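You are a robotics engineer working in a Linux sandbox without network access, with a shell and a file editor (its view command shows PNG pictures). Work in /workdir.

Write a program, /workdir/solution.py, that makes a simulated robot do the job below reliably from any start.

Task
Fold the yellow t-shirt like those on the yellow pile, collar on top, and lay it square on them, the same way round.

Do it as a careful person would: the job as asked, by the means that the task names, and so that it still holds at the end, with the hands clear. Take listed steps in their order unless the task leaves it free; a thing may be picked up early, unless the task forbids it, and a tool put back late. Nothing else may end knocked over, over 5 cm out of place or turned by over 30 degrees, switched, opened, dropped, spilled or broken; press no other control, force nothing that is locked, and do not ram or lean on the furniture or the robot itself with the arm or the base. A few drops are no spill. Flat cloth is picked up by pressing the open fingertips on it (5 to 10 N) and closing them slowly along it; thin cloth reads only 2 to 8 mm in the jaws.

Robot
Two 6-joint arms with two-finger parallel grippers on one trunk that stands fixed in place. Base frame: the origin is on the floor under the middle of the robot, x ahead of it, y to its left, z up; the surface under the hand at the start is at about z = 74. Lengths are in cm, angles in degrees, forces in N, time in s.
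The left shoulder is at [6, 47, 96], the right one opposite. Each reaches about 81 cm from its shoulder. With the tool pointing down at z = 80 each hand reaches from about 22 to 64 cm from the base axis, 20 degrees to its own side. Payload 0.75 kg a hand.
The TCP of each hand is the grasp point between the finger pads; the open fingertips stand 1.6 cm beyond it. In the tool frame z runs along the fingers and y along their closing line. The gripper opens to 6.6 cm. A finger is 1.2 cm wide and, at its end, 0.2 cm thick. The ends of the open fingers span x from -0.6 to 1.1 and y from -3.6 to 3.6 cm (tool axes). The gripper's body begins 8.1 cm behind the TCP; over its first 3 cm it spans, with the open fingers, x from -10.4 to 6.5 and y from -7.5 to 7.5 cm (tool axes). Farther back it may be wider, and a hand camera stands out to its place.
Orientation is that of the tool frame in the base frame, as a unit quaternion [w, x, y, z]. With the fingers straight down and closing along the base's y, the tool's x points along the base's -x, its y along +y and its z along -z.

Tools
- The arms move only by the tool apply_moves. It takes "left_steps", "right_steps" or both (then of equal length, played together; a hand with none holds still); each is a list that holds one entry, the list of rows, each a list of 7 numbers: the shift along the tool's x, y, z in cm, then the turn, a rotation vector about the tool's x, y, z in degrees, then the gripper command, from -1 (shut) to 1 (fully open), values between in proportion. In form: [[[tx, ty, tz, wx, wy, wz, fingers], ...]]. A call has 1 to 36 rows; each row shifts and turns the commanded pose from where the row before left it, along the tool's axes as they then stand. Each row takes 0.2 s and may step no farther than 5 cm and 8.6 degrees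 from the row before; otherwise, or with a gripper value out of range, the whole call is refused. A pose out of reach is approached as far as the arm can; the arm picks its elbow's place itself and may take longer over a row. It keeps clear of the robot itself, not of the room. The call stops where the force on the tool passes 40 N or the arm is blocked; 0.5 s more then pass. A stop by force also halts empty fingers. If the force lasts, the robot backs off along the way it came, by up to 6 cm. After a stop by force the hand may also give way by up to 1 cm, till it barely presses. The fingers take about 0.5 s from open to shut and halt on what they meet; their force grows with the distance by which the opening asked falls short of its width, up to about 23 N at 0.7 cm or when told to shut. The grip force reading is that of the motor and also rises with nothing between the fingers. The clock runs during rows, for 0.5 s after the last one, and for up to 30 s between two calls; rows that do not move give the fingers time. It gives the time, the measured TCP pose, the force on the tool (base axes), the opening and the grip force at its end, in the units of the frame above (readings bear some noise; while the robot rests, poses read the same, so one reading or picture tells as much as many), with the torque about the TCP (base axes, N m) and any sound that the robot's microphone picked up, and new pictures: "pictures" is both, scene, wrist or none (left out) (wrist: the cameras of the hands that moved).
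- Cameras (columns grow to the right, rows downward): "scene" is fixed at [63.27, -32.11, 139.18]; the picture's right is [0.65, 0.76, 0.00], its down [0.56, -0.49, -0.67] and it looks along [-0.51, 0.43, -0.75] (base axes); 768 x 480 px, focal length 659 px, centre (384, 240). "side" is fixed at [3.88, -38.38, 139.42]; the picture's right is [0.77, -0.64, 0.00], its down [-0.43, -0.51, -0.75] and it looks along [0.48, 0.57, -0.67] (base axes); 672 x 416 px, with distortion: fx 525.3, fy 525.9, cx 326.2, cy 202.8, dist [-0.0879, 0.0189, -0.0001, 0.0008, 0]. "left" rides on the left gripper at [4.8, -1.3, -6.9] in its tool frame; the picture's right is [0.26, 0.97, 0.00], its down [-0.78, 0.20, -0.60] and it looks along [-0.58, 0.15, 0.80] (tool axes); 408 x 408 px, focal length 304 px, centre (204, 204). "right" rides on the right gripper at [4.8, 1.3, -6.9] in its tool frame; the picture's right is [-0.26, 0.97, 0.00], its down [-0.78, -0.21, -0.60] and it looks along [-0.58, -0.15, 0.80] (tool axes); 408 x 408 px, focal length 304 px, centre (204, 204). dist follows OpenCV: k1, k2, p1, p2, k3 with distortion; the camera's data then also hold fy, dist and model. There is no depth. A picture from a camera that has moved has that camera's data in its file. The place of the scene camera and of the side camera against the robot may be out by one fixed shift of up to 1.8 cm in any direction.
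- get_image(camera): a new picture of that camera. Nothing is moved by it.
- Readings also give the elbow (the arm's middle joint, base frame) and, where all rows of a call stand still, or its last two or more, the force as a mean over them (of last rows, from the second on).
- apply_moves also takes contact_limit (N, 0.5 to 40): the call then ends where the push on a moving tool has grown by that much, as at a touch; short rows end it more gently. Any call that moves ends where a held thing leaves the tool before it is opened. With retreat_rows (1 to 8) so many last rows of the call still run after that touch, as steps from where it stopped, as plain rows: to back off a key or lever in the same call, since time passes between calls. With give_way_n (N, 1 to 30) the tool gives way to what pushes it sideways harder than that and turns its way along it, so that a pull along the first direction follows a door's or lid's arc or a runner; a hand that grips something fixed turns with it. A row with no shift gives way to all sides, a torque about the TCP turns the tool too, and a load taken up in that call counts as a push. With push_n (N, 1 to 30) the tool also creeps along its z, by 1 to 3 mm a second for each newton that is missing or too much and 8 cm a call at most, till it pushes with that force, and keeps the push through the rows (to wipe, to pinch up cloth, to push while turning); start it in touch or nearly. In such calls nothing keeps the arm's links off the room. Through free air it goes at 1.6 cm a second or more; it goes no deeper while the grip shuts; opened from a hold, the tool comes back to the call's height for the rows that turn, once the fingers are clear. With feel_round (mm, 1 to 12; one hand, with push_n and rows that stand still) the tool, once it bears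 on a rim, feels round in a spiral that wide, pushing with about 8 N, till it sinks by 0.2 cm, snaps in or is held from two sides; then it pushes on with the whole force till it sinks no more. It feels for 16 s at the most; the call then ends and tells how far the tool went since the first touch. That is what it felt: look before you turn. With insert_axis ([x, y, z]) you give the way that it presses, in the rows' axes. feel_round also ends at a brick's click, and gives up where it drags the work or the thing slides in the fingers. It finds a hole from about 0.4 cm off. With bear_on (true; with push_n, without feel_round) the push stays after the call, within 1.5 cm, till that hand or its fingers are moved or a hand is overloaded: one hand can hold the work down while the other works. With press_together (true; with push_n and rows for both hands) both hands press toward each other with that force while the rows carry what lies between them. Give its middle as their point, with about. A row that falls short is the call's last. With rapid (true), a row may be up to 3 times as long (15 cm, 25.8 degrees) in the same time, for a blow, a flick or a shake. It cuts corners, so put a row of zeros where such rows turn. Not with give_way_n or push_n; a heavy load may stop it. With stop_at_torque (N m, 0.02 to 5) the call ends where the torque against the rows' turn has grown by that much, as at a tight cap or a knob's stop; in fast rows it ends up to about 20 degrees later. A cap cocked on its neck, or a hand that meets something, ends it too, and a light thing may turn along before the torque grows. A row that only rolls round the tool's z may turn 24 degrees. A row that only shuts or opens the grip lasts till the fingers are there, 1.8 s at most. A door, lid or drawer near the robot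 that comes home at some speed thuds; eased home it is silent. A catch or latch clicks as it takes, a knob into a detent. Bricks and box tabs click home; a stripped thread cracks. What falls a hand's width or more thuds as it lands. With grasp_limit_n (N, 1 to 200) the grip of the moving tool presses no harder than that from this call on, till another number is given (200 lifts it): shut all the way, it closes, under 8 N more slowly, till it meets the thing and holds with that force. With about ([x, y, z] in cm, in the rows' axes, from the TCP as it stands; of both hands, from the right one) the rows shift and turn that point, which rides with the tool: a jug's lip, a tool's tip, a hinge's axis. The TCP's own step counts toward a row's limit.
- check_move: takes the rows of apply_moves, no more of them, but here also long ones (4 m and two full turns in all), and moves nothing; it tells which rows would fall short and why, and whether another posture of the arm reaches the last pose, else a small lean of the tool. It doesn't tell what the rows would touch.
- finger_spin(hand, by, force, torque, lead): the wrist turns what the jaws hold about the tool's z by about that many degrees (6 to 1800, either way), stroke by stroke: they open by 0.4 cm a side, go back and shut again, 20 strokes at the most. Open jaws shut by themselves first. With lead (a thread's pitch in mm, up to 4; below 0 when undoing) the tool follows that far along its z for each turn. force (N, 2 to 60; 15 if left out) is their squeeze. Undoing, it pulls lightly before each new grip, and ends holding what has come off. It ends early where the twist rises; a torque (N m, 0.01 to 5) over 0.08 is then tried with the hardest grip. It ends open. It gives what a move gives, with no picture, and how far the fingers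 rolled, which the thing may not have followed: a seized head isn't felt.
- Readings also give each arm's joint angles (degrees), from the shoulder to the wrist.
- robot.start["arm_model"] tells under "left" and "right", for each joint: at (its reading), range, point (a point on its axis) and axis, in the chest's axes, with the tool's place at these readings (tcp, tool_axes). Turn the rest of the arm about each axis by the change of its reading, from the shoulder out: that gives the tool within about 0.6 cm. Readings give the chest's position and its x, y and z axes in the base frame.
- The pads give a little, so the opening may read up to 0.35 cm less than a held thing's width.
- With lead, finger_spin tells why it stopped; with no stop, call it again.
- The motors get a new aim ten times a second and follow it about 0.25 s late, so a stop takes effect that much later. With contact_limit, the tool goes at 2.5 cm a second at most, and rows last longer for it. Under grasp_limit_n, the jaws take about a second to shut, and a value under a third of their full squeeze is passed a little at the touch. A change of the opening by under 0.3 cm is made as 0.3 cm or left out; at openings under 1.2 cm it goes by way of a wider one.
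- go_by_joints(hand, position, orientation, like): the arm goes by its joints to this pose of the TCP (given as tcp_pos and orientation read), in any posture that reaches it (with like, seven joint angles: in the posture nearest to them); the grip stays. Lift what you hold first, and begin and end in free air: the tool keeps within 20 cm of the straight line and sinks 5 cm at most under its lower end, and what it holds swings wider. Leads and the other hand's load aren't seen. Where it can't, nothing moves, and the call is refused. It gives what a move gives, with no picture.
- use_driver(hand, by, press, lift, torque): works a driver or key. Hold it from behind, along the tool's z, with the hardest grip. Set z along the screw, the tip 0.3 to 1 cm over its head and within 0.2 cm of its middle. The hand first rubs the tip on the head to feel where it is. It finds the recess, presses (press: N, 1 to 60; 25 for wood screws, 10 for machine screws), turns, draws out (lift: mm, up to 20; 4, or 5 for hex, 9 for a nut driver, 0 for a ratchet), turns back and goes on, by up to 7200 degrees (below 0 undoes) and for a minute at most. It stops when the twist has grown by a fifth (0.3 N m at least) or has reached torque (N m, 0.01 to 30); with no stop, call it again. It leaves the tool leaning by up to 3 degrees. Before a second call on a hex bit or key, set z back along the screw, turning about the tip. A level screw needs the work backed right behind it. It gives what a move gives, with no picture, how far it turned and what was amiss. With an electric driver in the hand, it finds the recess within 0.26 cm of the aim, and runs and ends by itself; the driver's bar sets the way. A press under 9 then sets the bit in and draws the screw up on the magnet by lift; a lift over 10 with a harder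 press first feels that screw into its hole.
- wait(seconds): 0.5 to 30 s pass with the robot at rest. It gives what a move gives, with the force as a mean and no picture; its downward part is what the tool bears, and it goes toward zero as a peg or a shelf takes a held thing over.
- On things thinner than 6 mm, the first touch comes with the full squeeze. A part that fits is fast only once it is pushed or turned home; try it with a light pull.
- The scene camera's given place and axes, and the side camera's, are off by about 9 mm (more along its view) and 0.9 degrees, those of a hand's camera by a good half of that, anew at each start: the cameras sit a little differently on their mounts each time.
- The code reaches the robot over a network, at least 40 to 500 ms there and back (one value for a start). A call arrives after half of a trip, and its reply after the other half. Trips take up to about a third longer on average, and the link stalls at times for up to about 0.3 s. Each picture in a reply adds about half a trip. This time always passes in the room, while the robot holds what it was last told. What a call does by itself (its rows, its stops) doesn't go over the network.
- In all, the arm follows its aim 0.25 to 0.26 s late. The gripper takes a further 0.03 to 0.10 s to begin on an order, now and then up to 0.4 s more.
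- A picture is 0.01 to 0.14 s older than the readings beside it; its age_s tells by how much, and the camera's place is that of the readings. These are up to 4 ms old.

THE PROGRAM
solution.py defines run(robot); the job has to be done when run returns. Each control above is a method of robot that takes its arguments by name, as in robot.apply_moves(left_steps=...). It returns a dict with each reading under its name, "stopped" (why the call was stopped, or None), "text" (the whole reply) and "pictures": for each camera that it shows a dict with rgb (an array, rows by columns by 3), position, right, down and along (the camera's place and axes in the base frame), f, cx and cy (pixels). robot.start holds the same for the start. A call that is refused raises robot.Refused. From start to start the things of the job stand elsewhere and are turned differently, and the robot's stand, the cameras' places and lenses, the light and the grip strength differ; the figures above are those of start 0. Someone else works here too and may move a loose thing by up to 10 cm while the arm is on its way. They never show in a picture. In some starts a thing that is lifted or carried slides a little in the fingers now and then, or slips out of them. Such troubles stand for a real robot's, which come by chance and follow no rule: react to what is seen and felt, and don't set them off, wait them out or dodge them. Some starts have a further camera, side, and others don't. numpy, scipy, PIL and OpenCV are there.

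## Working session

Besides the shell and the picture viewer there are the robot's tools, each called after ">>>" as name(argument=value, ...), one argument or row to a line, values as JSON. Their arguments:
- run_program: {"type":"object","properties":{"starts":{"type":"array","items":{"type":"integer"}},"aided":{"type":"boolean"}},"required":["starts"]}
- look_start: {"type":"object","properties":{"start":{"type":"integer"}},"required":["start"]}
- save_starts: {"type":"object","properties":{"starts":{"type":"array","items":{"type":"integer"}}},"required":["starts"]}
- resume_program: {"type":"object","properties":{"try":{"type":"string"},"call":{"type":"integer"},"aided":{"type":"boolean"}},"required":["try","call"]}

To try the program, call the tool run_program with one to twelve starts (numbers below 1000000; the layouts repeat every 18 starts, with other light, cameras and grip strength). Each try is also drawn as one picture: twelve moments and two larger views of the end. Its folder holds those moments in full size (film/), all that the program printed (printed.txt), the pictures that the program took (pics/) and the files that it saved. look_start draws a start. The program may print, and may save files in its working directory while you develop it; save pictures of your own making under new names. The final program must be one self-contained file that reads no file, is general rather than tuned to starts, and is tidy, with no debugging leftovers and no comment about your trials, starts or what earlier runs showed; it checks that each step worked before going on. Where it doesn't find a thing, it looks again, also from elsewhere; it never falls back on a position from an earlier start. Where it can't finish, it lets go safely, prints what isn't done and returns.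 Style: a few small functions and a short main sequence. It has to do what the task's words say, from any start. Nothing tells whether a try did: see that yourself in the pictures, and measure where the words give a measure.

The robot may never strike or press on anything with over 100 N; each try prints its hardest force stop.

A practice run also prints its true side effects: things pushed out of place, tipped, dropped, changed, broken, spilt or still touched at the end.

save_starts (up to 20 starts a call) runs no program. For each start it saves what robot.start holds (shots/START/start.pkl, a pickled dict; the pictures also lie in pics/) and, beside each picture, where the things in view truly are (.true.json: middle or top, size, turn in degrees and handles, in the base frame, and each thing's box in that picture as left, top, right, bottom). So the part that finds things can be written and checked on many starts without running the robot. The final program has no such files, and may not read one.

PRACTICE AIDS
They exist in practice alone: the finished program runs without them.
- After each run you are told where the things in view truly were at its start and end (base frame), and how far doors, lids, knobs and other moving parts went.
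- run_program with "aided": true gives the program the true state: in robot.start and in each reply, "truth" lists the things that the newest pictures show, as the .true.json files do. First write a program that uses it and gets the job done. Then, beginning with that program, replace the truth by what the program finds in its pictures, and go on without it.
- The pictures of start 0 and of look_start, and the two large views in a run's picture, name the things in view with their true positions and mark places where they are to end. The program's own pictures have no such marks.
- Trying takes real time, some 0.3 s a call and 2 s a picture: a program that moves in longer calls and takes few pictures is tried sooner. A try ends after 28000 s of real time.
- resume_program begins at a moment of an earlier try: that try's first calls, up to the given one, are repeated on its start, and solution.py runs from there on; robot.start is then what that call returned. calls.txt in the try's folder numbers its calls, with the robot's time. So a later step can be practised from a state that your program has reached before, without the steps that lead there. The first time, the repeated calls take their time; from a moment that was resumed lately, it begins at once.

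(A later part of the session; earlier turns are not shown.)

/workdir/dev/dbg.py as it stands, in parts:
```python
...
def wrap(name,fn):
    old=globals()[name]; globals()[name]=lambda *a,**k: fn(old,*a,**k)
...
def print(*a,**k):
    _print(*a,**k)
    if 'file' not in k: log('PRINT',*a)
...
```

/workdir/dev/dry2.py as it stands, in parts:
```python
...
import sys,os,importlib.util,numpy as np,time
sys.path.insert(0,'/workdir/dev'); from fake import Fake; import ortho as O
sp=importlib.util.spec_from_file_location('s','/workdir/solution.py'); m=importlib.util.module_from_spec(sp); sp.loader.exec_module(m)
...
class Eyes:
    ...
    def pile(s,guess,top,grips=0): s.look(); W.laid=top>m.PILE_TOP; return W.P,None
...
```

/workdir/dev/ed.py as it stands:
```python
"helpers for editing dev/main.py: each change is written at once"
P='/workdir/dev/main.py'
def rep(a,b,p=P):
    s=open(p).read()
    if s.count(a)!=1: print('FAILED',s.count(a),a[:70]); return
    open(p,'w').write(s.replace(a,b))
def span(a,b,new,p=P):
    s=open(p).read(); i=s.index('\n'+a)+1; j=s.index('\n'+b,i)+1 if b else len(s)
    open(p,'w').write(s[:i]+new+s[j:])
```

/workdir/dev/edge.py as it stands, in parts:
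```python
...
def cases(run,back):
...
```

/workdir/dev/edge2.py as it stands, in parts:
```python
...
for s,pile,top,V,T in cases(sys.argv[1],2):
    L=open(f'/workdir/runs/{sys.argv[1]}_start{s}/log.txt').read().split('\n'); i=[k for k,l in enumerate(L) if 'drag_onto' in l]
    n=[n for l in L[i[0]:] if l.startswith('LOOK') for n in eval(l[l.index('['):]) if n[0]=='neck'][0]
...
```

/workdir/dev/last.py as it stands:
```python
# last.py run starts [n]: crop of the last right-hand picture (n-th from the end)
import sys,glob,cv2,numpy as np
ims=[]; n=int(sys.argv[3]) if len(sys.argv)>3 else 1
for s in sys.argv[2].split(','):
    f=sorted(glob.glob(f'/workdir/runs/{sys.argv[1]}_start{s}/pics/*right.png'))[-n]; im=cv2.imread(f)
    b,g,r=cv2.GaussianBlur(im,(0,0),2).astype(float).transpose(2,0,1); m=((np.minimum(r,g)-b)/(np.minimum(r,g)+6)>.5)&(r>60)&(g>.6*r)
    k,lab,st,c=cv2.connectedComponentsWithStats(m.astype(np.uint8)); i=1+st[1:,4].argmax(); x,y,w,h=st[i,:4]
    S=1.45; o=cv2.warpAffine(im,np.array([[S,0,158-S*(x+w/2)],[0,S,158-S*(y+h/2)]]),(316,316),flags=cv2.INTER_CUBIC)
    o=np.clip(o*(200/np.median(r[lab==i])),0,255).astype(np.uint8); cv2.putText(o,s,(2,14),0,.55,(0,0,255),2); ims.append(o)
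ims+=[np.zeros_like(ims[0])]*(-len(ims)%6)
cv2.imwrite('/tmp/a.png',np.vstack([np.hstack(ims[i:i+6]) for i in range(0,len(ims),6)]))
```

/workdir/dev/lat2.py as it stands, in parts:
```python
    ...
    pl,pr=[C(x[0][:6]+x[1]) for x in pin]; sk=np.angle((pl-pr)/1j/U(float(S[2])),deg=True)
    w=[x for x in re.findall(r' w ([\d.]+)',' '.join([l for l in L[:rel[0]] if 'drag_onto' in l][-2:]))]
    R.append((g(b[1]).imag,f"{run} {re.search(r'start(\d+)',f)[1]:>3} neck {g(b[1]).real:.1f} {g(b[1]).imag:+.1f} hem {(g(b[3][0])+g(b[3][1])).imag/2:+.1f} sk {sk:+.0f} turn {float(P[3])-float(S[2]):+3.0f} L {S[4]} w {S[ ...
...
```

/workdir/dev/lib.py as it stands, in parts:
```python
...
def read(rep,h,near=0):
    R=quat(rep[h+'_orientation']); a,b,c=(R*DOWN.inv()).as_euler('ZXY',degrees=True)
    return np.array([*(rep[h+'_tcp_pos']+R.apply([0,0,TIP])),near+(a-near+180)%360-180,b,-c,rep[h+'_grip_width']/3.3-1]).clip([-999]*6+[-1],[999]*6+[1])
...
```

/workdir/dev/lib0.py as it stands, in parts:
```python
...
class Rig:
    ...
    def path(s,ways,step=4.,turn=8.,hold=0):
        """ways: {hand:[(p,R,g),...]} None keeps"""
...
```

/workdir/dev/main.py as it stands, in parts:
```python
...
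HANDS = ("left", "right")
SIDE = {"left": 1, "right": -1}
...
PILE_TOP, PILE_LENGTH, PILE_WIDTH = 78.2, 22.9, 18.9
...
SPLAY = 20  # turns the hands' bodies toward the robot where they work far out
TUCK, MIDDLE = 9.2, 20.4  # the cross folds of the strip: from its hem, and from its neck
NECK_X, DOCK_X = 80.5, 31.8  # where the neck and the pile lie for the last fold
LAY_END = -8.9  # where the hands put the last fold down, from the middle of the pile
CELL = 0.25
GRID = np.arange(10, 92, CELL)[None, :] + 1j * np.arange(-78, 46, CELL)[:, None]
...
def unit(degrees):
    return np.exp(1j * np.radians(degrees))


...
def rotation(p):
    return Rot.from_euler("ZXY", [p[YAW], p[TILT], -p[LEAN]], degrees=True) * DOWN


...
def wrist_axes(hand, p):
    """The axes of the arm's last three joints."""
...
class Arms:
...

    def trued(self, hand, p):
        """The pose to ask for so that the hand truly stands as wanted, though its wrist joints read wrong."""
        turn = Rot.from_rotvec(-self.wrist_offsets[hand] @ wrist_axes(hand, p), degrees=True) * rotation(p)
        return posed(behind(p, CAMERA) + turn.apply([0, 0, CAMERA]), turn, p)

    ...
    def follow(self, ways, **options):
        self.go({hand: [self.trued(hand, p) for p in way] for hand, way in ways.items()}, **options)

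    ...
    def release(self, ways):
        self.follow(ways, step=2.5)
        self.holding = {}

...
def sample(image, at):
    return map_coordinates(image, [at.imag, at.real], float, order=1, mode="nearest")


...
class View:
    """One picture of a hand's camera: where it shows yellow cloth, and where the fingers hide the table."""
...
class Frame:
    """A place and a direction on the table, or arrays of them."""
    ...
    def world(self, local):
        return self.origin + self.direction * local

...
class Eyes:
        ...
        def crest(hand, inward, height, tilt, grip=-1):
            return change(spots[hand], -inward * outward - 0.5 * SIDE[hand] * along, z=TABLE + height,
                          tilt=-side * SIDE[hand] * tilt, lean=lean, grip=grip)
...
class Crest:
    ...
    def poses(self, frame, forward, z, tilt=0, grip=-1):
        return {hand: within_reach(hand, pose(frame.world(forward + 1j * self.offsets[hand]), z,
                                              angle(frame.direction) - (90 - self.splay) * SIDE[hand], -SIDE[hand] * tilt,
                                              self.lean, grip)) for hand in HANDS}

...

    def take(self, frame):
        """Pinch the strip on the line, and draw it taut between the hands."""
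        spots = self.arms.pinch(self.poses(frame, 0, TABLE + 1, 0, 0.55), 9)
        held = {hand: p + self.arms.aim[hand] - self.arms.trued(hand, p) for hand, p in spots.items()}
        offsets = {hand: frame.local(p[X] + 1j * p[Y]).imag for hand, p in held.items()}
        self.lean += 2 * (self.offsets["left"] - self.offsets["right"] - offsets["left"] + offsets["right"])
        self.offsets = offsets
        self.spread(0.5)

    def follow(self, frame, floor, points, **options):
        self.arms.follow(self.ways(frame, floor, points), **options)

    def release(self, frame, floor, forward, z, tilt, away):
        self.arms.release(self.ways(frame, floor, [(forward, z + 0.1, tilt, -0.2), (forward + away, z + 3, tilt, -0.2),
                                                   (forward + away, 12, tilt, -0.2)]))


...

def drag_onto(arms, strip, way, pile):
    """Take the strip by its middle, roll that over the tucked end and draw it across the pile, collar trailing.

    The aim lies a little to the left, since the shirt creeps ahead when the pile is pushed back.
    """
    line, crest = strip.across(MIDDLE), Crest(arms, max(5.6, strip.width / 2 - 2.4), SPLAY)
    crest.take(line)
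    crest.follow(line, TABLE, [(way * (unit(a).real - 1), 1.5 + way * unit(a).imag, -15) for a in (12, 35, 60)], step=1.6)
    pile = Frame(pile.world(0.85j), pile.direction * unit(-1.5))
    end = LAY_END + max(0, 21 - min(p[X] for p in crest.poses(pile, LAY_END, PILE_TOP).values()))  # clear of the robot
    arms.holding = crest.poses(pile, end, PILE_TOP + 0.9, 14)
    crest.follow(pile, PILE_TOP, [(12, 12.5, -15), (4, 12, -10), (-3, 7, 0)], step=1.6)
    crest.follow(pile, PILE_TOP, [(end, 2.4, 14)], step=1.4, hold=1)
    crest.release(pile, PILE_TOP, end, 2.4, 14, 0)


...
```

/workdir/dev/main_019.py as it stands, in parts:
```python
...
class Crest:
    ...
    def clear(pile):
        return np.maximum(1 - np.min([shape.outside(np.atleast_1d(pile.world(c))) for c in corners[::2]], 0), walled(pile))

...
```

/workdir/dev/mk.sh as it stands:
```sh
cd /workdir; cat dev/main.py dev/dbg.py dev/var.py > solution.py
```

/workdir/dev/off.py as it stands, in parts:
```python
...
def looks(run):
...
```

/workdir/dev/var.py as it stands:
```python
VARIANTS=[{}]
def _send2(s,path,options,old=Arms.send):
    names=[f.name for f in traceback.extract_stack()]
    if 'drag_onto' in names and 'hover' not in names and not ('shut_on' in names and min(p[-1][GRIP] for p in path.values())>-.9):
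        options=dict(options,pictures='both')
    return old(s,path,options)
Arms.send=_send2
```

```bash
cd /workdir
python3 - <<'EOF'
import sys; sys.path.insert(0,'/workdir/dev')
from ed import *
rep('''TUCK, MIDDLE = 9.2, 20.4''','''TUCK, MIDDLE = 9.0, 20.7''')
rep('''LAY_END = -8.9  # where the hands put the last fold down, from the middle of the pile
''','''LAY_IN = 1.8  # how far inside the pile's end the fingertips put the last fold down
''')
rep('''    def trued(self, hand, p):
        """The pose to ask for so that the hand truly stands as wanted, though its wrist joints read wrong."""
        turn = Rot.from_rotvec(-self.wrist_offsets[hand] @ wrist_axes(hand, p), degrees=True) * rotation(p)
''','''    def misreading(self, hand, p):
        """How the hand is truly turned against its reading, since its wrist joints read wrong."""
        return self.wrist_offsets[hand] @ wrist_axes(hand, p)

    def trued(self, hand, p):
        """The pose to ask for so that the hand truly stands as wanted."""
        turn = Rot.from_rotvec(-self.misreading(hand, p), degrees=True) * rotation(p)
''')
rep('''def drag_onto(arms, strip, way, pile):''','''def near_end(arms, hand, pile):
    """Where the pile ends, in its frame, as a hand sees it that hangs just over that end."""
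    view = View(arms.reply["pictures"][hand], np.r_[0, 0, 0, arms.misreading(hand, arms.aim[hand])])
    local = np.arange(-9.5, -15.5, -0.1)[:, None] + 1j * SIDE[hand] * np.arange(0.5, 6.6, 0.5)
    pixel = view.pixel(pile.world(local), PILE_TOP - 0.7)
    votes = (sample(view.hidden, pixel) == 0) * (sample(view.yellow, pixel) - 0.3)
    return local[votes.sum(1).cumsum().argmax(), 0].real


def drag_onto(arms, strip, way, pile):''')
rep('''    The aim lies a little to the left, since the shirt creeps ahead when the pile is pushed back.
''','''    This may shift the pile's top shirt, so the hands look for its end before they put the fold down.
    The aim lies a little to the left, since the shirt creeps ahead when the pile is pushed back.
''')
rep('''    pile = Frame(pile.world(0.85j), pile.direction * unit(-1.5))
    end = LAY_END + max(0, 21 - min(p[X] for p in crest.poses(pile, LAY_END, PILE_TOP).values()))  # clear of the robot
    arms.holding = crest.poses(pile, end, PILE_TOP + 0.9, 14)
    crest.follow(pile, PILE_TOP, [(12, 12.5, -15), (4, 12, -10), (-3, 7, 0)], step=1.6)
    crest.follow(pile, PILE_TOP, [(end, 2.4, 14)], step=1.4, hold=1)
    crest.release(pile, PILE_TOP, end, 2.4, 14, 0)
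''','''    aim = Frame(pile.world(0.85j), pile.direction * unit(-2.5))
    arms.holding = crest.poses(aim, -8, PILE_TOP + 0.9, 14)
    crest.follow(aim, PILE_TOP, [(12, 12.5, -15), (4, 12, -10), (-3, 7, 0)], step=1.6)
    crest.follow(aim, PILE_TOP, [(crest.clear(aim, -8), 3, 12)], step=1.4, hold=1, pictures="wrist")
    left, right = (near_end(arms, hand, pile) + LAY_IN for hand in HANDS)
    aim = Frame(aim.world((left + right) / 2), aim.direction * unit(np.clip(4.7 * (right - left), -6, 6) + 1.5))
    crest.follow(aim, PILE_TOP, [(crest.clear(aim, 0), 2.4, 14)], step=0.8, hold=1)
    crest.release(aim, PILE_TOP, crest.clear(aim, 0), 2.4, 14, 0)
''')
rep('''    def take(self, frame):''','''    def clear(self, frame, forward):
        """A place in the frame, moved forward if need be till the hands keep clear of the robot."""
        return forward + max(0, 21 - min(p[X] for p in self.poses(frame, forward, PILE_TOP).values()))

    def take(self, frame):''')
EOF
cat >> dev/var.py <<'EOF'
def _near(old,arms,hand,pile):
    e=old(arms,hand,pile); log('EDGE',hand,round(e,1)); return e
wrap('near_end',_near)
EOF
cat dev/fake.py | head -60; cat dev/dry2.py
```

```text
import pickle,json,glob,sys,numpy as np,importlib.util,os,copy
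from scipy.spatial.transform import Rotation as Rot
class Fake:
    class Refused(Exception): pass
    def __init__(s,n):
        s.start=pickle.load(open(f'/workdir/shots/{n}/start.pkl','rb'))
        s.start['truth']=json.load(open(f'/workdir/shots/{n}/pics/000_scene.true.json'))['things']
        s.st=dict(s.start)
    def apply_moves(s,left_steps=None,right_steps=None,**kw):
        d=dict(s.st)
        for h,rows in(('left',left_steps),('right',right_steps)):
            if not rows: continue
            q=d[h+'_orientation']; R=Rot.from_quat([*q[1:],q[0]]); p=np.array(d[h+'_tcp_pos'])
            assert len(rows[0])<=36
            for r in rows[0]:
                assert np.linalg.norm(r[:3])<=5 and np.linalg.norm(r[3:6])<=8.6 and abs(r[6])<=1,r
                p=p+R.apply(r[:3]); R=R*Rot.from_rotvec(r[3:6],degrees=True)
            q=R.as_quat(); d[h+'_orientation']=[q[3],*q[:3]]; d[h+'_tcp_pos']=list(p); n=len(rows[0])
        d['time_s']+=n*.2+.5; s.st=d; return d
    def get_image(s,camera): return s.st
if __name__=='__main__':
    sp=importlib.util.spec_from_file_location('s','/workdir/solution.py'); m=importlib.util.module_from_spec(sp); sp.loader.exec_module(m)
    os.chdir('/tmp')
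    for n in sys.argv[1:]: m.run(Fake(int(n)))
# motion-only dry run: fake eyes, noisy pushes
import sys,os,importlib.util,numpy as np,time
sys.path.insert(0,'/workdir/dev'); from fake import Fake; import ortho as O
sp=importlib.util.spec_from_file_location('s','/workdir/solution.py'); m=importlib.util.module_from_spec(sp); sp.loader.exec_module(m)
os.chdir('/workdir'); T={s:[t for t in O.truth(s) if 'neck' in t][0] for s in range(18)}; os.chdir('/tmp'); os.system('rm -f log.txt')
F=m.Frame; rng=np.random.default_rng(0)
def rect(F,l,w): return m.Shape(m.contours((abs(F.local(m.GRID).real)<l/2)&(abs(F.local(m.GRID).imag)<w/2),10)[0],np.ones(m.GRID.shape,bool))
m.Arms.width=lambda s,h:.5
class W: pass
class Eyes:
    def __init__(s,A): s.A=A
    def look(s): s.A.rise(); s.A.go({h:[np.array(m.LOOK[h],float)] for h in m.HANDS})
    def first_look(s):
        s.look(); p=W(); p.frame=F(W.N,m.unit(3)); p.length=43.5; p.shoulder=.6; p.half_span=25; W.k=0; W.laid=0
        W.y=W.N.imag+1; W.y+=np.clip(1-W.y,-4.5,4.5)
        p.locate=lambda *a:F(44.5+1j*(W.y+21.7),m.unit(-88)); p.locate_by_half=lambda *a:F(41+1j*(W.y+21.7),m.unit(-88))
        for h in m.HANDS: s.A.wrist_offsets[h]=rng.uniform(-1,1,3)*[7,3,3]
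        return p
    def cloth(s,grips=0):
        s.look(); W.k+=1
        W.S=rect(*{3:(F(43+1j*W.y,1j),43,18),4:(F(69-21+0j,1),42,18),5:(F(m.NECK_X-22+0j,1),42,18),6:(F(m.NECK_X-18.5+0j,1),33,18)}.get(W.k,(F(45+0j,1j),44,18))); return W.S
    def first_pile(s): s.look(); return W.P
    def pile(s,guess,top,grips=0): s.look(); W.laid=top>m.PILE_TOP; return W.P,None
m.Eyes=Eyes; m.shapes=lambda *a:[rect(W.P,22,18) if W.laid else W.S]
pp=m.push_pile
def push(A,p,lean):
    pp(A,p,lean); L=abs(p.chord); W.P=F(p.end.origin+(rng.normal()+1j*rng.normal())*(.3+.02*L)-.35j*p.chord.imag*p.at(.5)[2],p.end.direction*m.unit(rng.normal()*(1+.08*L)))
    m.log('==>',f'{W.P.origin:.0f}/{m.angle(W.P.direction):.0f}(c{p.cost(lambda p:0):.0f})'.replace('+0j','').replace('j',''))
m.push_pile=push
base=dict(m.__dict__)
for s in map(int,sys.argv[1:]):
    m.__dict__.update(base); m.__dict__.update(m.VARIANTS[s%len(m.VARIANTS)]); s%=18
    W.N=T[s]['neck'][0]+1j*T[s]['neck'][1]; x,y,a=m.PILES[s]; W.P=F(x+1j*y,m.unit(a+90)); m.log('==',s,x,y,a+90); t=time.time()
    try: m._run(Fake(s))
    except m.Trouble as e: m.log('LIMIT trouble',e)
    m.log('==>','%.0fs'%(time.time()-t))
os.system("grep -E 'LIMIT|==|PRINT' log.txt | cut -c1-150 | tr '\\n' '|' | sed 's/|==>/ /g; s/|==/\\n==/g; s/|LIMIT/\\nLIMIT/g; s/|PRINT/\\nPRINT/g'")
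```

```bash
cd /workdir && sed -i 's/aim = Frame(pile.world(0.85j), pile.direction \* unit(-2.5))/aim = Frame(pile.world(0.7j), pile.direction * unit(-2.5))/' dev/main.py && sed -i 's/^m.push_pile=push/m.push_pile=push; m.near_end=lambda *a:rng.uniform(-14.5,-10)/' dev/dry2.py && sh dev/mk.sh && python3 dev/dry2.py 0 4 6 2>&1 | tail -8; cat > /tmp/t.py <<'EOF'
import sys; sys.path.insert(0,'/workdir/dev')
from edge import *
class A: pass
for s,pile,top,V,T in cases('037',2):
    a=A(); a.reply={'pictures':{h:V[h].picture for h in HANDS}}; a.aim=T; a.misreading=lambda h,p:V[h].error[3:]
    print(s,[round(M.near_end(a,h,pile),1).item() for h in HANDS],end='; ')
EOF
python3 /tmp/t.py; cp dev/main.py dev/main_038.py
```

```text
== 0 37.2 -45.5 33  32-17/-6(c9)  31-0/2(c6)
LIMIT lay_on_pile/drag_onto right [ 59.7  17.   32.5  58.4  14.2 -56.1  20.6] [ 63.2  17.5  33.9  66.3  18.2 -55.5  23. ]
LIMIT drag_onto/release/release right [ 62.1   3.6  32.5  36.   14.2 -56.1  20.6] [ 63.2  17.   34.6  66.3  28.5 -24.5  21.2]
LIMIT lay_on_pile/rise right [ 62.1   3.6  34.6  36.   28.5 -24.5  21.2] [ 62.1   3.6  34.6  36.   28.5 -24.5  21.2]
LIMIT lay_on_pile right [ 55.2  -5.7  34.6 -14.3  28.5 -40.3  21.2] [ 62.1   3.6  50.9  36.  108.  -19.2  24.9]  31-19/1(c7)  37-45/31(c8)  4s
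== 4 57.6 -51.8 -27  59-49/-20(c6)  57-55/-7(c7)  52-35/38(c17)  43-26/53(c6)  33-9/7(c8)  33+1/1(c6)  39-15/38(c8)  49-49/-14(c11)  58-51/-29(c7)  8s
== 6 50.4 -37.5 14  41-23/50(c7)  33-10/14(c9)  32/-4(c6)  35-13/23(c6)  42-26/44(c6)  50-36/24(c6)  6s|126 [-12.3, -11.8]; 131 [-11.7, -11.1]; 137 [-10.8, -12.5]; 143 [-13.4, -13.7]; 144 [-11.0, -11.2]; 145 [-10.8, -11.6]; 146 [-11.1, -11.7]; 147 [-10.5, -10.9]; 148 [-13.0, -12.3]; 149 [-12.0, -11.7]; 150 [-12.1, -12.6]; 151 [-10.5, -12.0]; 
```

>>> run_program(
  starts=[137,131,143,150,152,153,154,155,156,157,158,159],
  aided=true,
)

```text
start 137: the program ran to its end; ended at 451 s after 175 calls; force stops 0; side effects: none; picture: runs/038_start137/film.png
truly, at the start (base frame, cm): yellow t-shirt middle [46.7, -8.0, 74.2], its own corners (two of the hem, then the upper outer ends) [[70.7, -23.4, 74.2], [68.9, 9.8, 74.2], [33.9, 16.6, 74.3], [36.5, -33.8, 74.3]], the middle of its top edge [26.4, -9.1, 74.2], 100% lying open; letter cube middle [31.1, 27.8, 75.6], turned -86.0 degrees; round bead middle [35.5, 30.2, 75.7], turned -74.0 degrees; letter cube middle [31.1, 32.6, 75.6], turned -90.0 degrees; beadable pen middle [45.8, 35.0, 83.0], turned -90.0 degrees; end ball middle [35.5, 35.0, 75.7], turned -90.0 degrees; pin board middle [33.3, 35.0, 74.7], turned -90.0 degrees; letter cube middle [31.1, 37.4, 75.6], turned -94.0 degrees; round bead middle [35.5, 39.8, 75.7], turned -82.0 degrees; folded yellow t-shirt middle [58.3, -47.7, 77.1], turned -89.0 degrees; letter cube middle [31.1, 42.2, 75.6], turned -98.0 degrees; folded yellow t-shirt middle [58.2, -48.5, 75.0], turned -91.0 degrees
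truly, at the end (base frame, cm): yellow t-shirt middle [56.6, -48.8, 79.4], its own corners (two of the hem, then the upper outer ends) [[64.8, -40.9, 79.0], [61.4, -52.2, 79.6], [61.6, -44.7, 79.1], [61.3, -53.0, 80.1]], the middle of its top edge [67.7, -47.6, 78.3], 28% lying open; letter cube middle [31.1, 27.8, 75.6], turned -86.0 degrees; letter cube middle [31.1, 32.6, 75.6], turned -90.0 degrees; round bead middle [35.5, 30.2, 75.7], turned -74.0 degrees; beadable pen middle [45.8, 35.0, 83.0], turned -90.0 degrees; end ball middle [35.5, 35.0, 75.7], turned -90.0 degrees; letter cube middle [31.1, 37.4, 75.6], turned -94.0 degrees; pin board middle [33.3, 35.0, 74.7], turned -90.0 degrees; round bead middle [35.5, 39.8, 75.7], turned -82.0 degrees

start 131: the program ran to its end; ended at 453 s after 149 calls; force stops 0; side effects: none; picture: runs/038_start131/film.png
truly, at the start (base frame, cm): yellow t-shirt middle [41.7, 2.0, 74.2], its own corners (two of the hem, then the upper outer ends) [[65.7, -13.5, 74.2], [63.9, 19.8, 74.2], [28.9, 26.6, 74.3], [31.5, -23.8, 74.3]], the middle of its top edge [21.4, 0.9, 74.2], 100% lying open; letter cube middle [26.1, 37.8, 75.6], turned -86.0 degrees; round bead middle [30.5, 40.2, 75.7], turned -74.0 degrees; beadable pen middle [40.8, 45.0, 83.0], turned -90.0 degrees; letter cube middle [26.1, 42.6, 75.6], turned -90.0 degrees; end ball middle [30.5, 45.0, 75.7], turned -90.0 degrees; folded yellow t-shirt middle [38.7, -43.3, 77.1], turned -117.0 degrees; pin board middle [28.3, 45.0, 74.7], turned -90.0 degrees; folded yellow t-shirt middle [38.1, -43.5, 75.0], turned -120.0 degrees; letter cube middle [26.1, 47.4, 75.6], turned -94.0 degrees; round bead middle [30.5, 49.8, 75.7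], turned -82.0 degrees
truly, at the end (base frame, cm): yellow t-shirt middle [36.0, -43.3, 79.4], its own corners (two of the hem, then the upper outer ends) [[41.8, -42.6, 79.0], [39.4, -48.6, 79.2], [42.6, -40.1, 80.5], [39.0, -48.9, 79.5]], the middle of its top edge [46.2, -48.4, 78.3], 29% lying open; folded yellow t-shirt middle [37.8, -42.9, 77.1], turned -111.0 degrees; folded yellow t-shirt middle [38.0, -42.6, 75.0], turned -112.0 degrees; letter cube middle [26.1, 37.8, 75.6], turned -86.0 degrees; round bead middle [30.5, 40.2, 75.7], turned -74.0 degrees; beadable pen middle [40.8, 45.0, 83.0], turned -90.0 degrees

start 143: the program ran to its end; ended at 356 s after 140 calls; force stops 0; side effects: none; picture: runs/038_start143/film.png
truly, at the start (base frame, cm): yellow t-shirt middle [41.7, -3.0, 74.2], its own corners (two of the hem, then the upper outer ends) [[65.7, -18.5, 74.2], [63.9, 14.8, 74.2], [28.9, 21.6, 74.3], [31.5, -28.8, 74.3]], the middle of its top edge [21.4, -4.1, 74.2], 100% lying open; letter cube middle [26.1, 32.8, 75.6], turned -86.0 degrees; round bead middle [30.5, 35.2, 75.7], turned -74.0 degrees; folded yellow t-shirt middle [36.3, -45.0, 77.1], turned -118.0 degrees; beadable pen middle [40.8, 40.0, 83.0], turned -90.0 degrees; letter cube middle [26.1, 37.6, 75.6], turned -90.0 degrees; folded yellow t-shirt middle [35.6, -45.2, 75.0], turned -120.0 degrees; end ball middle [30.5, 40.0, 75.7], turned -90.0 degrees; pin board middle [28.3, 40.0, 74.7], turned -90.0 degrees; letter cube middle [26.1, 42.4, 75.6], turned -94.0 degrees; round bead middle [30.5, 44.8, 75.7], turned -82.0 degrees
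truly, at the end (base frame, cm): yellow t-shirt middle [34.8, -45.4, 79.4], its own corners (two of the hem, then the upper outer ends) [[43.0, -46.9, 79.1], [36.8, -50.3, 79.6], [41.0, -43.1, 79.4], [35.5, -51.1, 80.4]], the middle of its top edge [46.0, -49.2, 78.3], 29% lying open; folded yellow t-shirt middle [36.4, -45.2, 77.1], turned -115.0 degrees; letter cube middle [26.1, 32.8, 75.6], turned -86.0 degrees; beadable pen middle [40.8, 40.0, 83.0], turned -90.0 degrees; round bead middle [30.5, 35.2, 75.7], turned -74.0 degrees; folded yellow t-shirt middle [36.4, -44.5, 75.0], turned -117.0 degrees; letter cube middle [26.1, 37.6, 75.6], turned -90.0 degrees; end ball middle [30.5, 40.0, 75.7], turned -90.0 degrees; letter cube middle [26.1, 42.4, 75.6], turned -94.0 degrees

start 150: the program ran to its end; ended at 347 s after 139 calls; force stops 0; side effects: none; picture: runs/038_start150/film.png
truly, at the start (base frame, cm): yellow t-shirt middle [41.7, 2.0, 74.2], its own corners (two of the hem, then the upper outer ends) [[65.7, -13.5, 74.2], [63.9, 19.8, 74.2], [28.9, 26.6, 74.3], [31.5, -23.8, 74.3]], the middle of its top edge [21.4, 0.9, 74.2], 100% lying open; beadable pen middle [40.8, 45.0, 83.0], turned -90.0 degrees; round bead middle [30.5, 40.2, 75.7], turned -74.0 degrees; letter cube middle [26.1, 37.8, 75.6], turned -86.0 degrees; end ball middle [30.5, 45.0, 75.7], turned -90.0 degrees; letter cube middle [26.1, 42.6, 75.6], turned -90.0 degrees; pin board middle [28.3, 45.0, 74.7], turned -90.0 degrees; round bead middle [30.5, 49.8, 75.7], turned -82.0 degrees; letter cube middle [26.1, 47.4, 75.6], turned -94.0 degrees; folded yellow t-shirt middle [50.4, -37.5, 77.1], turned -76.0 degrees; leaflet middle [74.2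, 41.5, 87.3], turned -90.0 degrees; letter cube middle [26.1, 52.2, 75.6], turned -98.0 degrees; folded yellow t-shirt middle [50.7, -37.7, 75.0], turned -79.0 degrees
truly, at the end (base frame, cm): yellow t-shirt middle [48.7, -37.7, 79.4], its own corners (two of the hem, then the upper outer ends) [[55.5, -30.1, 79.0], [57.8, -38.0, 79.2], [53.0, -33.9, 79.1], [52.4, -38.0, 80.0]], the middle of its top edge [59.8, -34.7, 78.3], 29% lying open; letter cube middle [26.1, 37.8, 75.6], turned -86.0 degrees; round bead middle [30.5, 40.2, 75.7], turned -74.0 degrees; beadable pen middle [40.8, 45.0, 83.0], turned -90.0 degrees; folded yellow t-shirt middle [50.1, -38.4, 77.1], turned -74.0 degrees; letter cube middle [26.1, 42.6, 75.6], turned -90.0 degrees

start 152: the program ran to its end; ended at 402 s after 147 calls; force stops 0; side effects: none; picture: runs/038_start152/film.png
truly, at the start (base frame, cm): yellow t-shirt middle [41.7, 2.0, 74.2], its own corners (two of the hem, then the upper outer ends) [[65.7, -13.4, 74.2], [63.9, 19.8, 74.2], [28.9, 26.6, 74.3], [31.5, -23.8, 74.3]], the middle of its top edge [21.4, 0.9, 74.2], 100% lying open; folded yellow t-shirt middle [39.8, -42.4, 77.1], turned -120.0 degrees; folded yellow t-shirt middle [39.1, -42.6, 75.0], turned -122.0 degrees; letter cube middle [26.1, 37.8, 75.6], turned -86.0 degrees; round bead middle [30.5, 40.2, 75.7], turned -74.0 degrees; letter cube middle [26.1, 42.6, 75.6], turned -90.0 degrees
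truly, at the end (base frame, cm): yellow t-shirt middle [37.0, -41.1, 79.3], its own corners (two of the hem, then the upper outer ends) [[48.1, -40.3, 78.8], [41.2, -48.8, 79.1], [43.8, -39.6, 79.5], [38.3, -43.2, 80.1]], the middle of its top edge [48.3, -44.5, 78.3], 30% lying open; folded yellow t-shirt middle [38.4, -40.8, 77.1], turned -112.0 degrees; letter cube middle [26.1, 37.8, 75.6], turned -86.0 degrees; folded yellow t-shirt middle [38.7, -40.3, 75.0], turned -114.0 degrees; round bead middle [30.5, 40.2, 75.7], turned -74.0 degrees; beadable pen middle [40.8, 45.0, 83.0], turned -90.0 degrees

start 153: the program ran to its end; ended at 420 s after 168 calls; force stops 0; side effects: none; picture: runs/038_start153/film.png
truly, at the start (base frame, cm): yellow t-shirt middle [41.7, 2.0, 74.2], its own corners (two of the hem, then the upper outer ends) [[65.7, -13.5, 74.2], [63.9, 19.8, 74.2], [28.9, 26.6, 74.3], [31.5, -23.8, 74.3]], the middle of its top edge [21.4, 0.9, 74.2], 100% lying open; letter cube middle [26.1, 37.8, 75.6], turned -86.0 degrees; beadable pen middle [40.8, 45.0, 83.0], turned -90.0 degrees; round bead middle [30.5, 40.2, 75.7], turned -74.0 degrees; letter cube middle [26.1, 42.6, 75.6], turned -90.0 degrees; end ball middle [30.5, 45.0, 75.7], turned -90.0 degrees; pin board middle [28.3, 45.0, 74.7], turned -90.0 degrees; letter cube middle [26.1, 47.4, 75.6], turned -94.0 degrees; round bead middle [30.5, 49.8, 75.7], turned -82.0 degrees; letter cube middle [26.1, 52.2, 75.6], turned -98.0 degrees
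truly, at the end (base frame, cm): yellow t-shirt middle [42.5, -42.2, 79.4], its own corners (two of the hem, then the upper outer ends) [[53.1, -44.3, 78.8], [46.8, -51.4, 79.1], [48.7, -41.7, 79.5], [44.2, -42.9, 80.1]], the middle of its top edge [52.9, -46.8, 78.4], 30% lying open; folded yellow t-shirt middle [43.6, -42.8, 77.1], turned -115.0 degrees; letter cube middle [26.1, 37.8, 75.6], turned -86.0 degrees; round bead middle [30.5, 40.2, 75.7], turned -74.0 degrees; folded yellow t-shirt middle [43.7, -41.9, 75.0], turned -118.0 degrees; beadable pen middle [40.8, 45.0, 83.0], turned -90.0 degrees

start 154: the program ran to its end; ended at 375 s after 141 calls; force stops 0; side effects: none; picture: runs/038_start154/film.png
truly, at the start (base frame, cm): yellow t-shirt middle [41.7, 2.0, 74.2], its own corners (two of the hem, then the upper outer ends) [[65.7, -13.5, 74.2], [63.9, 19.8, 74.2], [28.9, 26.6, 74.3], [31.5, -23.8, 74.3]], the middle of its top edge [21.4, 0.9, 74.2], 100% lying open; beadable pen middle [40.8, 45.0, 83.0], turned -90.0 degrees; round bead middle [30.5, 40.2, 75.7], turned -74.0 degrees; letter cube middle [26.1, 37.8, 75.6], turned -86.0 degrees; end ball middle [30.5, 45.0, 75.7], turned -90.0 degrees; letter cube middle [26.1, 42.6, 75.6], turned -90.0 degrees; pin board middle [28.3, 45.0, 74.7], turned -90.0 degrees; round bead middle [30.5, 49.8, 75.7], turned -82.0 degrees; letter cube middle [26.1, 47.4, 75.6], turned -94.0 degrees; letter cube middle [26.1, 52.2, 75.6], turned -98.0 degrees; leaflet middle [74.2, 41.5, 87.3], turned -90.0 degrees
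truly, at the end (base frame, cm): yellow t-shirt middle [36.3, -44.6, 79.5], its own corners (two of the hem, then the upper outer ends) [[41.7, -39.7, 80.0], [39.4, -47.9, 79.3], [42.0, -41.9, 80.4], [41.9, -50.3, 79.9]], the middle of its top edge [47.2, -46.7, 78.3], 27% lying open; folded yellow t-shirt middle [37.2, -45.0, 77.1], turned -99.0 degrees; folded yellow t-shirt middle [39.3, -45.2, 75.0], turned -101.0 degrees; letter cube middle [26.1, 37.8, 75.6], turned -86.0 degrees; round bead middle [30.5, 40.2, 75.7], turned -74.0 degrees; beadable pen middle [40.8, 45.0, 83.0], turned -90.0 degrees

start 155: the program ran to its end; ended at 406 s after 167 calls; force stops 0; side effects: none; picture: runs/038_start155/film.png
truly, at the start (base frame, cm): yellow t-shirt middle [46.7, -8.0, 74.2], its own corners (two of the hem, then the upper outer ends) [[70.7, -23.5, 74.2], [68.9, 9.8, 74.2], [33.9, 16.6, 74.3], [36.5, -33.8, 74.3]], the middle of its top edge [26.4, -9.1, 74.2], 100% lying open; letter cube middle [31.1, 27.8, 75.6], turned -86.0 degrees; round bead middle [35.5, 30.2, 75.7], turned -74.0 degrees; letter cube middle [31.1, 32.6, 75.6], turned -90.0 degrees; beadable pen middle [45.8, 35.0, 83.0], turned -90.0 degrees; end ball middle [35.5, 35.0, 75.7], turned -90.0 degrees; pin board middle [33.3, 35.0, 74.7], turned -90.0 degrees; letter cube middle [31.1, 37.4, 75.6], turned -94.0 degrees
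truly, at the end (base frame, cm): yellow t-shirt middle [57.3, -48.8, 79.4], its own corners (two of the hem, then the upper outer ends) [[62.1, -42.7, 79.6], [62.3, -52.1, 79.2], [60.7, -44.7, 80.2], [63.1, -54.1, 80.0]], the middle of its top edge [68.0, -48.5, 78.7], 27% lying open; letter cube middle [31.1, 27.8, 75.6], turned -86.0 degrees; letter cube middle [31.1, 32.6, 75.6], turned -90.0 degrees; round bead middle [35.5, 30.2, 75.7], turned -74.0 degrees; beadable pen middle [45.8, 35.0, 83.0], turned -90.0 degrees; end ball middle [35.5, 35.0, 75.7], turned -90.0 degrees; letter cube middle [31.1, 37.4, 75.6], turned -94.0 degrees; pin board middle [33.3, 35.0, 74.7], turned -90.0 degrees

start 156: the program ran to its end; ended at 365 s after 144 calls; force stops 0; side effects: none; picture: runs/038_start156/film.png
truly, at the start (base frame, cm): yellow t-shirt middle [41.7, 2.0, 74.2], its own corners (two of the hem, then the upper outer ends) [[65.7, -13.5, 74.2], [63.9, 19.8, 74.2], [28.9, 26.6, 74.3], [31.5, -23.8, 74.3]], the middle of its top edge [21.4, 0.9, 74.2], 100% lying open; beadable pen middle [40.8, 45.0, 83.0], turned -90.0 degrees; letter cube middle [26.1, 37.8, 75.6], turned -86.0 degrees; round bead middle [30.5, 40.2, 75.7], turned -74.0 degrees; letter cube middle [26.1, 42.6, 75.6], turned -90.0 degrees; end ball middle [30.5, 45.0, 75.7], turned -90.0 degrees; folded yellow t-shirt middle [41.6, -41.2, 77.1], turned -82.0 degrees; pin board middle [28.3, 45.0, 74.7], turned -90.0 degrees; folded yellow t-shirt middle [41.8, -41.4, 75.0], turned -84.0 degrees; letter cube middle [26.1, 47.4, 75.6], turned -94.0 degrees; round bead middle [30.5, 49.8, 75.7], turned -82.0 degrees; letter cube middle [26.1, 52.2, 75.6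], turned -98.0 degrees
truly, at the end (base frame, cm): yellow t-shirt middle [40.4, -40.8, 79.3], its own corners (two of the hem, then the upper outer ends) [[44.5, -36.1, 79.0], [48.1, -45.5, 78.6], [45.7, -39.5, 79.7], [44.8, -37.4, 79.7]], the middle of its top edge [53.5, -38.5, 78.2], 30% lying open; folded yellow t-shirt middle [42.3, -41.5, 77.1], turned -84.0 degrees; letter cube middle [26.1, 37.8, 75.6], turned -86.0 degrees; round bead middle [30.5, 40.2, 75.7], turned -74.0 degrees; folded yellow t-shirt middle [42.2, -40.4, 75.0], turned -84.0 degrees; beadable pen middle [40.8, 45.0, 83.0], turned -90.0 degrees

start 157: the program ran to its end; ended at 387 s after 140 calls; force stops 0; side effects: none; picture: runs/038_start157/film.png
truly, at the start (base frame, cm): yellow t-shirt middle [41.7, 2.0, 74.2], its own corners (two of the hem, then the upper outer ends) [[65.7, -13.4, 74.2], [63.9, 19.8, 74.2], [28.9, 26.6, 74.3], [31.5, -23.8, 74.3]], the middle of its top edge [21.4, 0.9, 74.2], 100% lying open; letter cube middle [26.1, 37.8, 75.6], turned -86.0 degrees; folded yellow t-shirt middle [35.8, -37.7, 77.1], turned -58.0 degrees; round bead middle [30.5, 40.2, 75.7], turned -74.0 degrees; folded yellow t-shirt middle [36.1, -38.8, 75.0], turned -61.0 degrees; letter cube middle [26.1, 42.6, 75.6], turned -90.0 degrees
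truly, at the end (base frame, cm): yellow t-shirt middle [34.3, -38.2, 79.4], its own corners (two of the hem, then the upper outer ends) [[40.1, -32.2, 79.0], [38.6, -42.5, 79.2], [37.3, -32.6, 79.5], [40.2, -41.1, 79.6]], the middle of its top edge [45.2, -33.6, 78.3], 28% lying open; folded yellow t-shirt middle [36.0, -38.0, 77.1], turned -65.0 degrees; folded yellow t-shirt middle [35.6, -37.3, 75.0], turned -69.0 degrees; letter cube middle [26.1, 37.8, 75.6], turned -86.0 degrees; round bead middle [30.5, 40.2, 75.7], turned -74.0 degrees; letter cube middle [26.1, 42.6, 75.6], turned -90.0 degrees

start 158: the program ran to its end; ended at 355 s after 137 calls; force stops 0; side effects: none; picture: runs/038_start158/film.png
truly, at the start (base frame, cm): yellow t-shirt middle [41.7, 2.0, 74.2], its own corners (two of the hem, then the upper outer ends) [[65.7, -13.4, 74.2], [63.9, 19.8, 74.2], [28.9, 26.6, 74.3], [31.5, -23.8, 74.3]], the middle of its top edge [21.4, 0.9, 74.2], 100% lying open; folded yellow t-shirt middle [37.1, -38.7, 77.1], turned -88.0 degrees; folded yellow t-shirt middle [37.0, -39.5, 75.0], turned -91.0 degrees; letter cube middle [26.1, 37.8, 75.6], turned -86.0 degrees; round bead middle [30.5, 40.2, 75.7], turned -74.0 degrees; beadable pen middle [40.8, 45.0, 83.0], turned -90.0 degrees; letter cube middle [26.1, 42.6, 75.6], turned -90.0 degrees; end ball middle [30.5, 45.0, 75.7], turned -90.0 degrees; pin board middle [28.3, 45.0, 74.7], turned -90.0 degrees; letter cube middle [26.1, 47.4, 75.6], turned -94.0 degrees
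truly, at the end (base frame, cm): yellow t-shirt middle [35.9, -38.5, 79.9], its own corners (two of the hem, then the upper outer ends) [[42.7, -33.5, 79.5], [41.4, -39.6, 78.5], [41.9, -34.4, 80.7], [39.6, -40.6, 80.2]], the middle of its top edge [47.4, -39.6, 78.3], 28% lying open; folded yellow t-shirt middle [37.7, -39.9, 77.1], turned -87.0 degrees; folded yellow t-shirt middle [37.7, -39.0, 75.0], turned -91.0 degrees; letter cube middle [26.1, 37.8, 75.6], turned -86.0 degrees; round bead middle [30.5, 40.2, 75.7], turned -74.0 degrees; beadable pen middle [40.8, 45.0, 83.0], turned -90.0 degrees

start 159: the program ran to its end; ended at 425 s after 163 calls; force stops 0; side effects: none; picture: runs/038_start159/film.png
truly, at the start (base frame, cm): yellow t-shirt middle [41.7, 2.0, 74.2], its own corners (two of the hem, then the upper outer ends) [[65.7, -13.5, 74.2], [63.9, 19.8, 74.2], [28.9, 26.6, 74.3], [31.5, -23.8, 74.3]], the middle of its top edge [21.4, 0.9, 74.2], 100% lying open; folded yellow t-shirt middle [51.7, -41.7, 77.1], turned -113.0 degrees; folded yellow t-shirt middle [51.1, -41.9, 75.0], turned -115.0 degrees; letter cube middle [26.1, 37.8, 75.6], turned -86.0 degrees; round bead middle [30.5, 40.2, 75.7], turned -74.0 degrees; beadable pen middle [40.8, 45.0, 83.0], turned -90.0 degrees; letter cube middle [26.1, 42.6, 75.6], turned -90.0 degrees; end ball middle [30.5, 45.0, 75.7], turned -90.0 degrees; pin board middle [28.3, 45.0, 74.7], turned -90.0 degrees; letter cube middle [26.1, 47.4, 75.6], turned -94.0 degrees
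truly, at the end (base frame, cm): yellow t-shirt middle [49.7, -40.5, 79.4], its own corners (two of the hem, then the upper outer ends) [[57.2, -41.7, 78.9], [50.9, -42.9, 79.1], [57.1, -38.9, 79.7], [52.5, -47.4, 79.1]], the middle of its top edge [61.1, -45.3, 78.3], 29% lying open; letter cube middle [26.1, 37.8, 75.6], turned -86.0 degrees; round bead middle [30.5, 40.2, 75.7], turned -74.0 degrees; beadable pen middle [40.8, 45.0, 83.0], turned -90.0 degrees
```

```bash
cd /workdir && cp dev/main.py solution.py; S=137,131,143,150,152,153,154,155,156,157,158,159; cat > dev/score2.py <<'EOF'
# score2.py run starts: packet against the top pile shirt when laid (snapshot) and at the end (last look that shows both)
import sys,re,numpy as np
C=lambda p:complex(*p[:2]); U=lambda a:np.exp(1j*np.radians(a)); F=lambda c:f'{c.real:.1f}{c.imag:+.1f}'
for s in sys.argv[2].split(','):
    L=open(f'/workdir/runs/{sys.argv[1]}_start{s}/log.txt').read().split('\n'); i=[k for k,l in enumerate(L) if 'drag_onto' in l]
    if not i: print(s,'-'); continue
    S=[eval(l[l.index('['):]) for l in L if l.startswith('SNAP')]; pl=lambda S:[e for e in S if not isinstance(e[1],list)]
    T=pl(S[-1])[0]; f=lambda p,T=T:(C(p)-C(T[0]))/U(T[1]+90); looks=[eval(l[l.index('['):]) for l in L[i[0]:] if l.startswith('LOOK')]
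    n=[e for I in looks for e in I if e[0]=='neck']; c=sorted((f(p) for p in n[0][5]),key=np.angle); end=''
    for I in looks[1:]:
        t=[e for e in I if e[0]!='neck' and e[0][2]>76]; m=[e for e in I if e[0]=='neck']
        if t and m: q=sorted((f(p,t[0]) for p in m[0][5]),key=np.angle); end=f'end neck {F(f(m[0][1],t[0]))} crease {F((q[0]+q[3])/2)}'
    pin='/'.join(re.findall(r' w ([\d.]+)',' '.join([l for l in L if 'drag_onto' in l and 'release' not in l][-2:])))
    print(s,'e',*[l.split()[2] for l in L if l.startswith('EDGE')],'moved',f'{f(pl(S[0])[0][0]).real:.1f}',pin,'neck',F(f(n[0][1])),'cor',*map(F,c),'top',n[-1][7],end)
EOF
python3 dev/score2.py 038 $S; grep -h "LIMIT\|ERR" runs/038_start*/log.txt | grep drag_onto | cut -c1-220 | head; python3 dev/last.py 038 $S
```

```text
137 e -10.8 -12.7 moved 0.0 0.73/0.24 neck 10.5+2.9 cor -10.4-6.0 9.9-6.9 9.4+11.9 -10.9+10.3 top 81.6 end neck 10.4+2.2 crease -10.7+0.7
131 e -11.5 -11.1 moved 0.5 0.49/0.46 neck 9.7-1.5 cor -12.1-8.5 9.2-10.0 8.5+9.0 -11.5+8.7 top 81.4 end neck 9.8-2.1 crease -11.8-0.8
143 e -11.2 -11.6 moved 0.1 0.73/0.75 neck 10.2+2.2 cor -11.5-7.8 9.9-6.6 9.2+10.2 -12.2+8.5 top 81.6 end neck 10.4+0.4 crease -11.8-1.4
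150 e -11.3 -11.9 moved 0.0 0.53/0.4 neck 10.2+1.4 cor -10.9-7.3 9.4-8.6 8.6+11.3 -11.2+9.9 top 81.7 end neck 10.3+0.9 crease -11.2+0.4
152 e -10.8 -10.4 moved 0.0 0.73/0.69 neck 10.5+1.0 cor -12.2-7.6 9.1-9.9 10.0+9.0 -10.0+9.2 top 81.7 end neck 10.6+0.3 crease -11.3-0.1
153 e -11.0 -11.5 moved 0.0 0.48/0.61 neck 10.0+1.4 cor -11.5-7.6 8.3-9.4 9.6+9.6 -10.4+10.0 top 81.8 end neck 10.1+0.3 crease -11.0+0.7
154 e -12.7 -13.7 moved 2.2 0.68/0.75 neck 10.1+0.4 cor -11.2-7.2 8.9-9.4 9.6+10.2 -10.6+9.7 top 81.9 end neck 10.1-0.1 crease -11.0+0.4
155 e -11.6 -12.7 moved 0.5 0.74/0.47 neck 9.9+1.3 cor -10.9-6.3 8.5-7.2 9.6+10.8 -9.7+11.0 top 81.5 end neck 10.0+0.3 crease -10.5+0.7
156 e -10.7 -11.0 moved 0.0 0.43/0.43 neck 11.4+2.2 cor -11.6-7.8 12.6-5.4 9.0+11.0 -13.0+8.0 top 81.5 end neck 11.5+1.8 crease -12.3-0.4
157 e -10.4 -11.1 moved 0.0 0.66/0.39 neck 10.3+0.9 cor -11.4-6.8 9.8-7.9 9.7+10.0 -10.5+10.5 top 81.6 end neck 10.2+0.1 crease -11.1+0.9
158 e -10.8 -11.8 moved 0.1 0.42/0.61 neck 9.6+0.6 cor -11.4-7.8 8.5-9.0 7.9+11.3 -10.7+9.1 top 83.2 end neck 9.7-0.2 crease -11.2+0.0
159 e -10.8 -11.1 moved 0.6 0.71/0.31 neck 11.0+1.4 cor -11.7-7.7 10.9-7.2 8.5+11.0 -11.7+8.1 top 81.8 end neck 11.0+1.2 crease -11.8-0.3
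LIMIT lay_on_pile/drag_onto right [ 59.1  19.4  33.4  63.5  11.6 -70.9  20.3] [ 64.7  20.5  35.4  78.6  16.2 -63.7  24.1]
LIMIT drag_onto/release/release right [ 64.7   5.7  33.4  30.6  11.6 -70.9  20.2] [ 64.7  19.4  35.3  78.6  22.7 -21.   20.3]
LIMIT lay_on_pile/drag_onto right [ 58.5  19.2  33.4  62.4   9.7 -68.2  21.2] [ 62.9  19.6  34.8  76.5  13.7 -61.6  24.1]
LIMIT drag_onto/release/release right [ 62.9   5.5  33.4  26.3   9.7 -68.2  21.1] [ 62.9  19.2  35.2  76.5  21.4 -16.4  21.2]
LIMIT lay_on_pile/drag_onto right [ 63.   16.6  35.3   5.3  12.7 -56.1  21.3] [64.3 20.4 37.7 60.9 16.5 -8.4 22.8]
LIMIT lay_on_pile/drag_onto right [ 64.3  20.4  34.7  60.9  11.9 -63.7  20.3] [ 65.6  20.9  35.3  72.1  12.9 -56.1  21.3]
LIMIT drag_onto/release/release right [ 65.6   7.9  34.7  27.7  11.9 -63.7  20.3] [ 65.7  20.9  36.7  72.1  24.  -17.5  20.3]
LIMIT lay_on_pile/drag_onto right [ 63.2  20.   33.7  69.9  10.7 -71.9  19.6] [ 66.1  20.   34.7  84.5  13.3 -63.2  21.6]
LIMIT drag_onto/release/release right [ 66.1   6.5  33.7  28.6  10.7 -71.9  19.6] [ 66.3  20.   35.7  84.5  21.8 -14.3  19.6]
```

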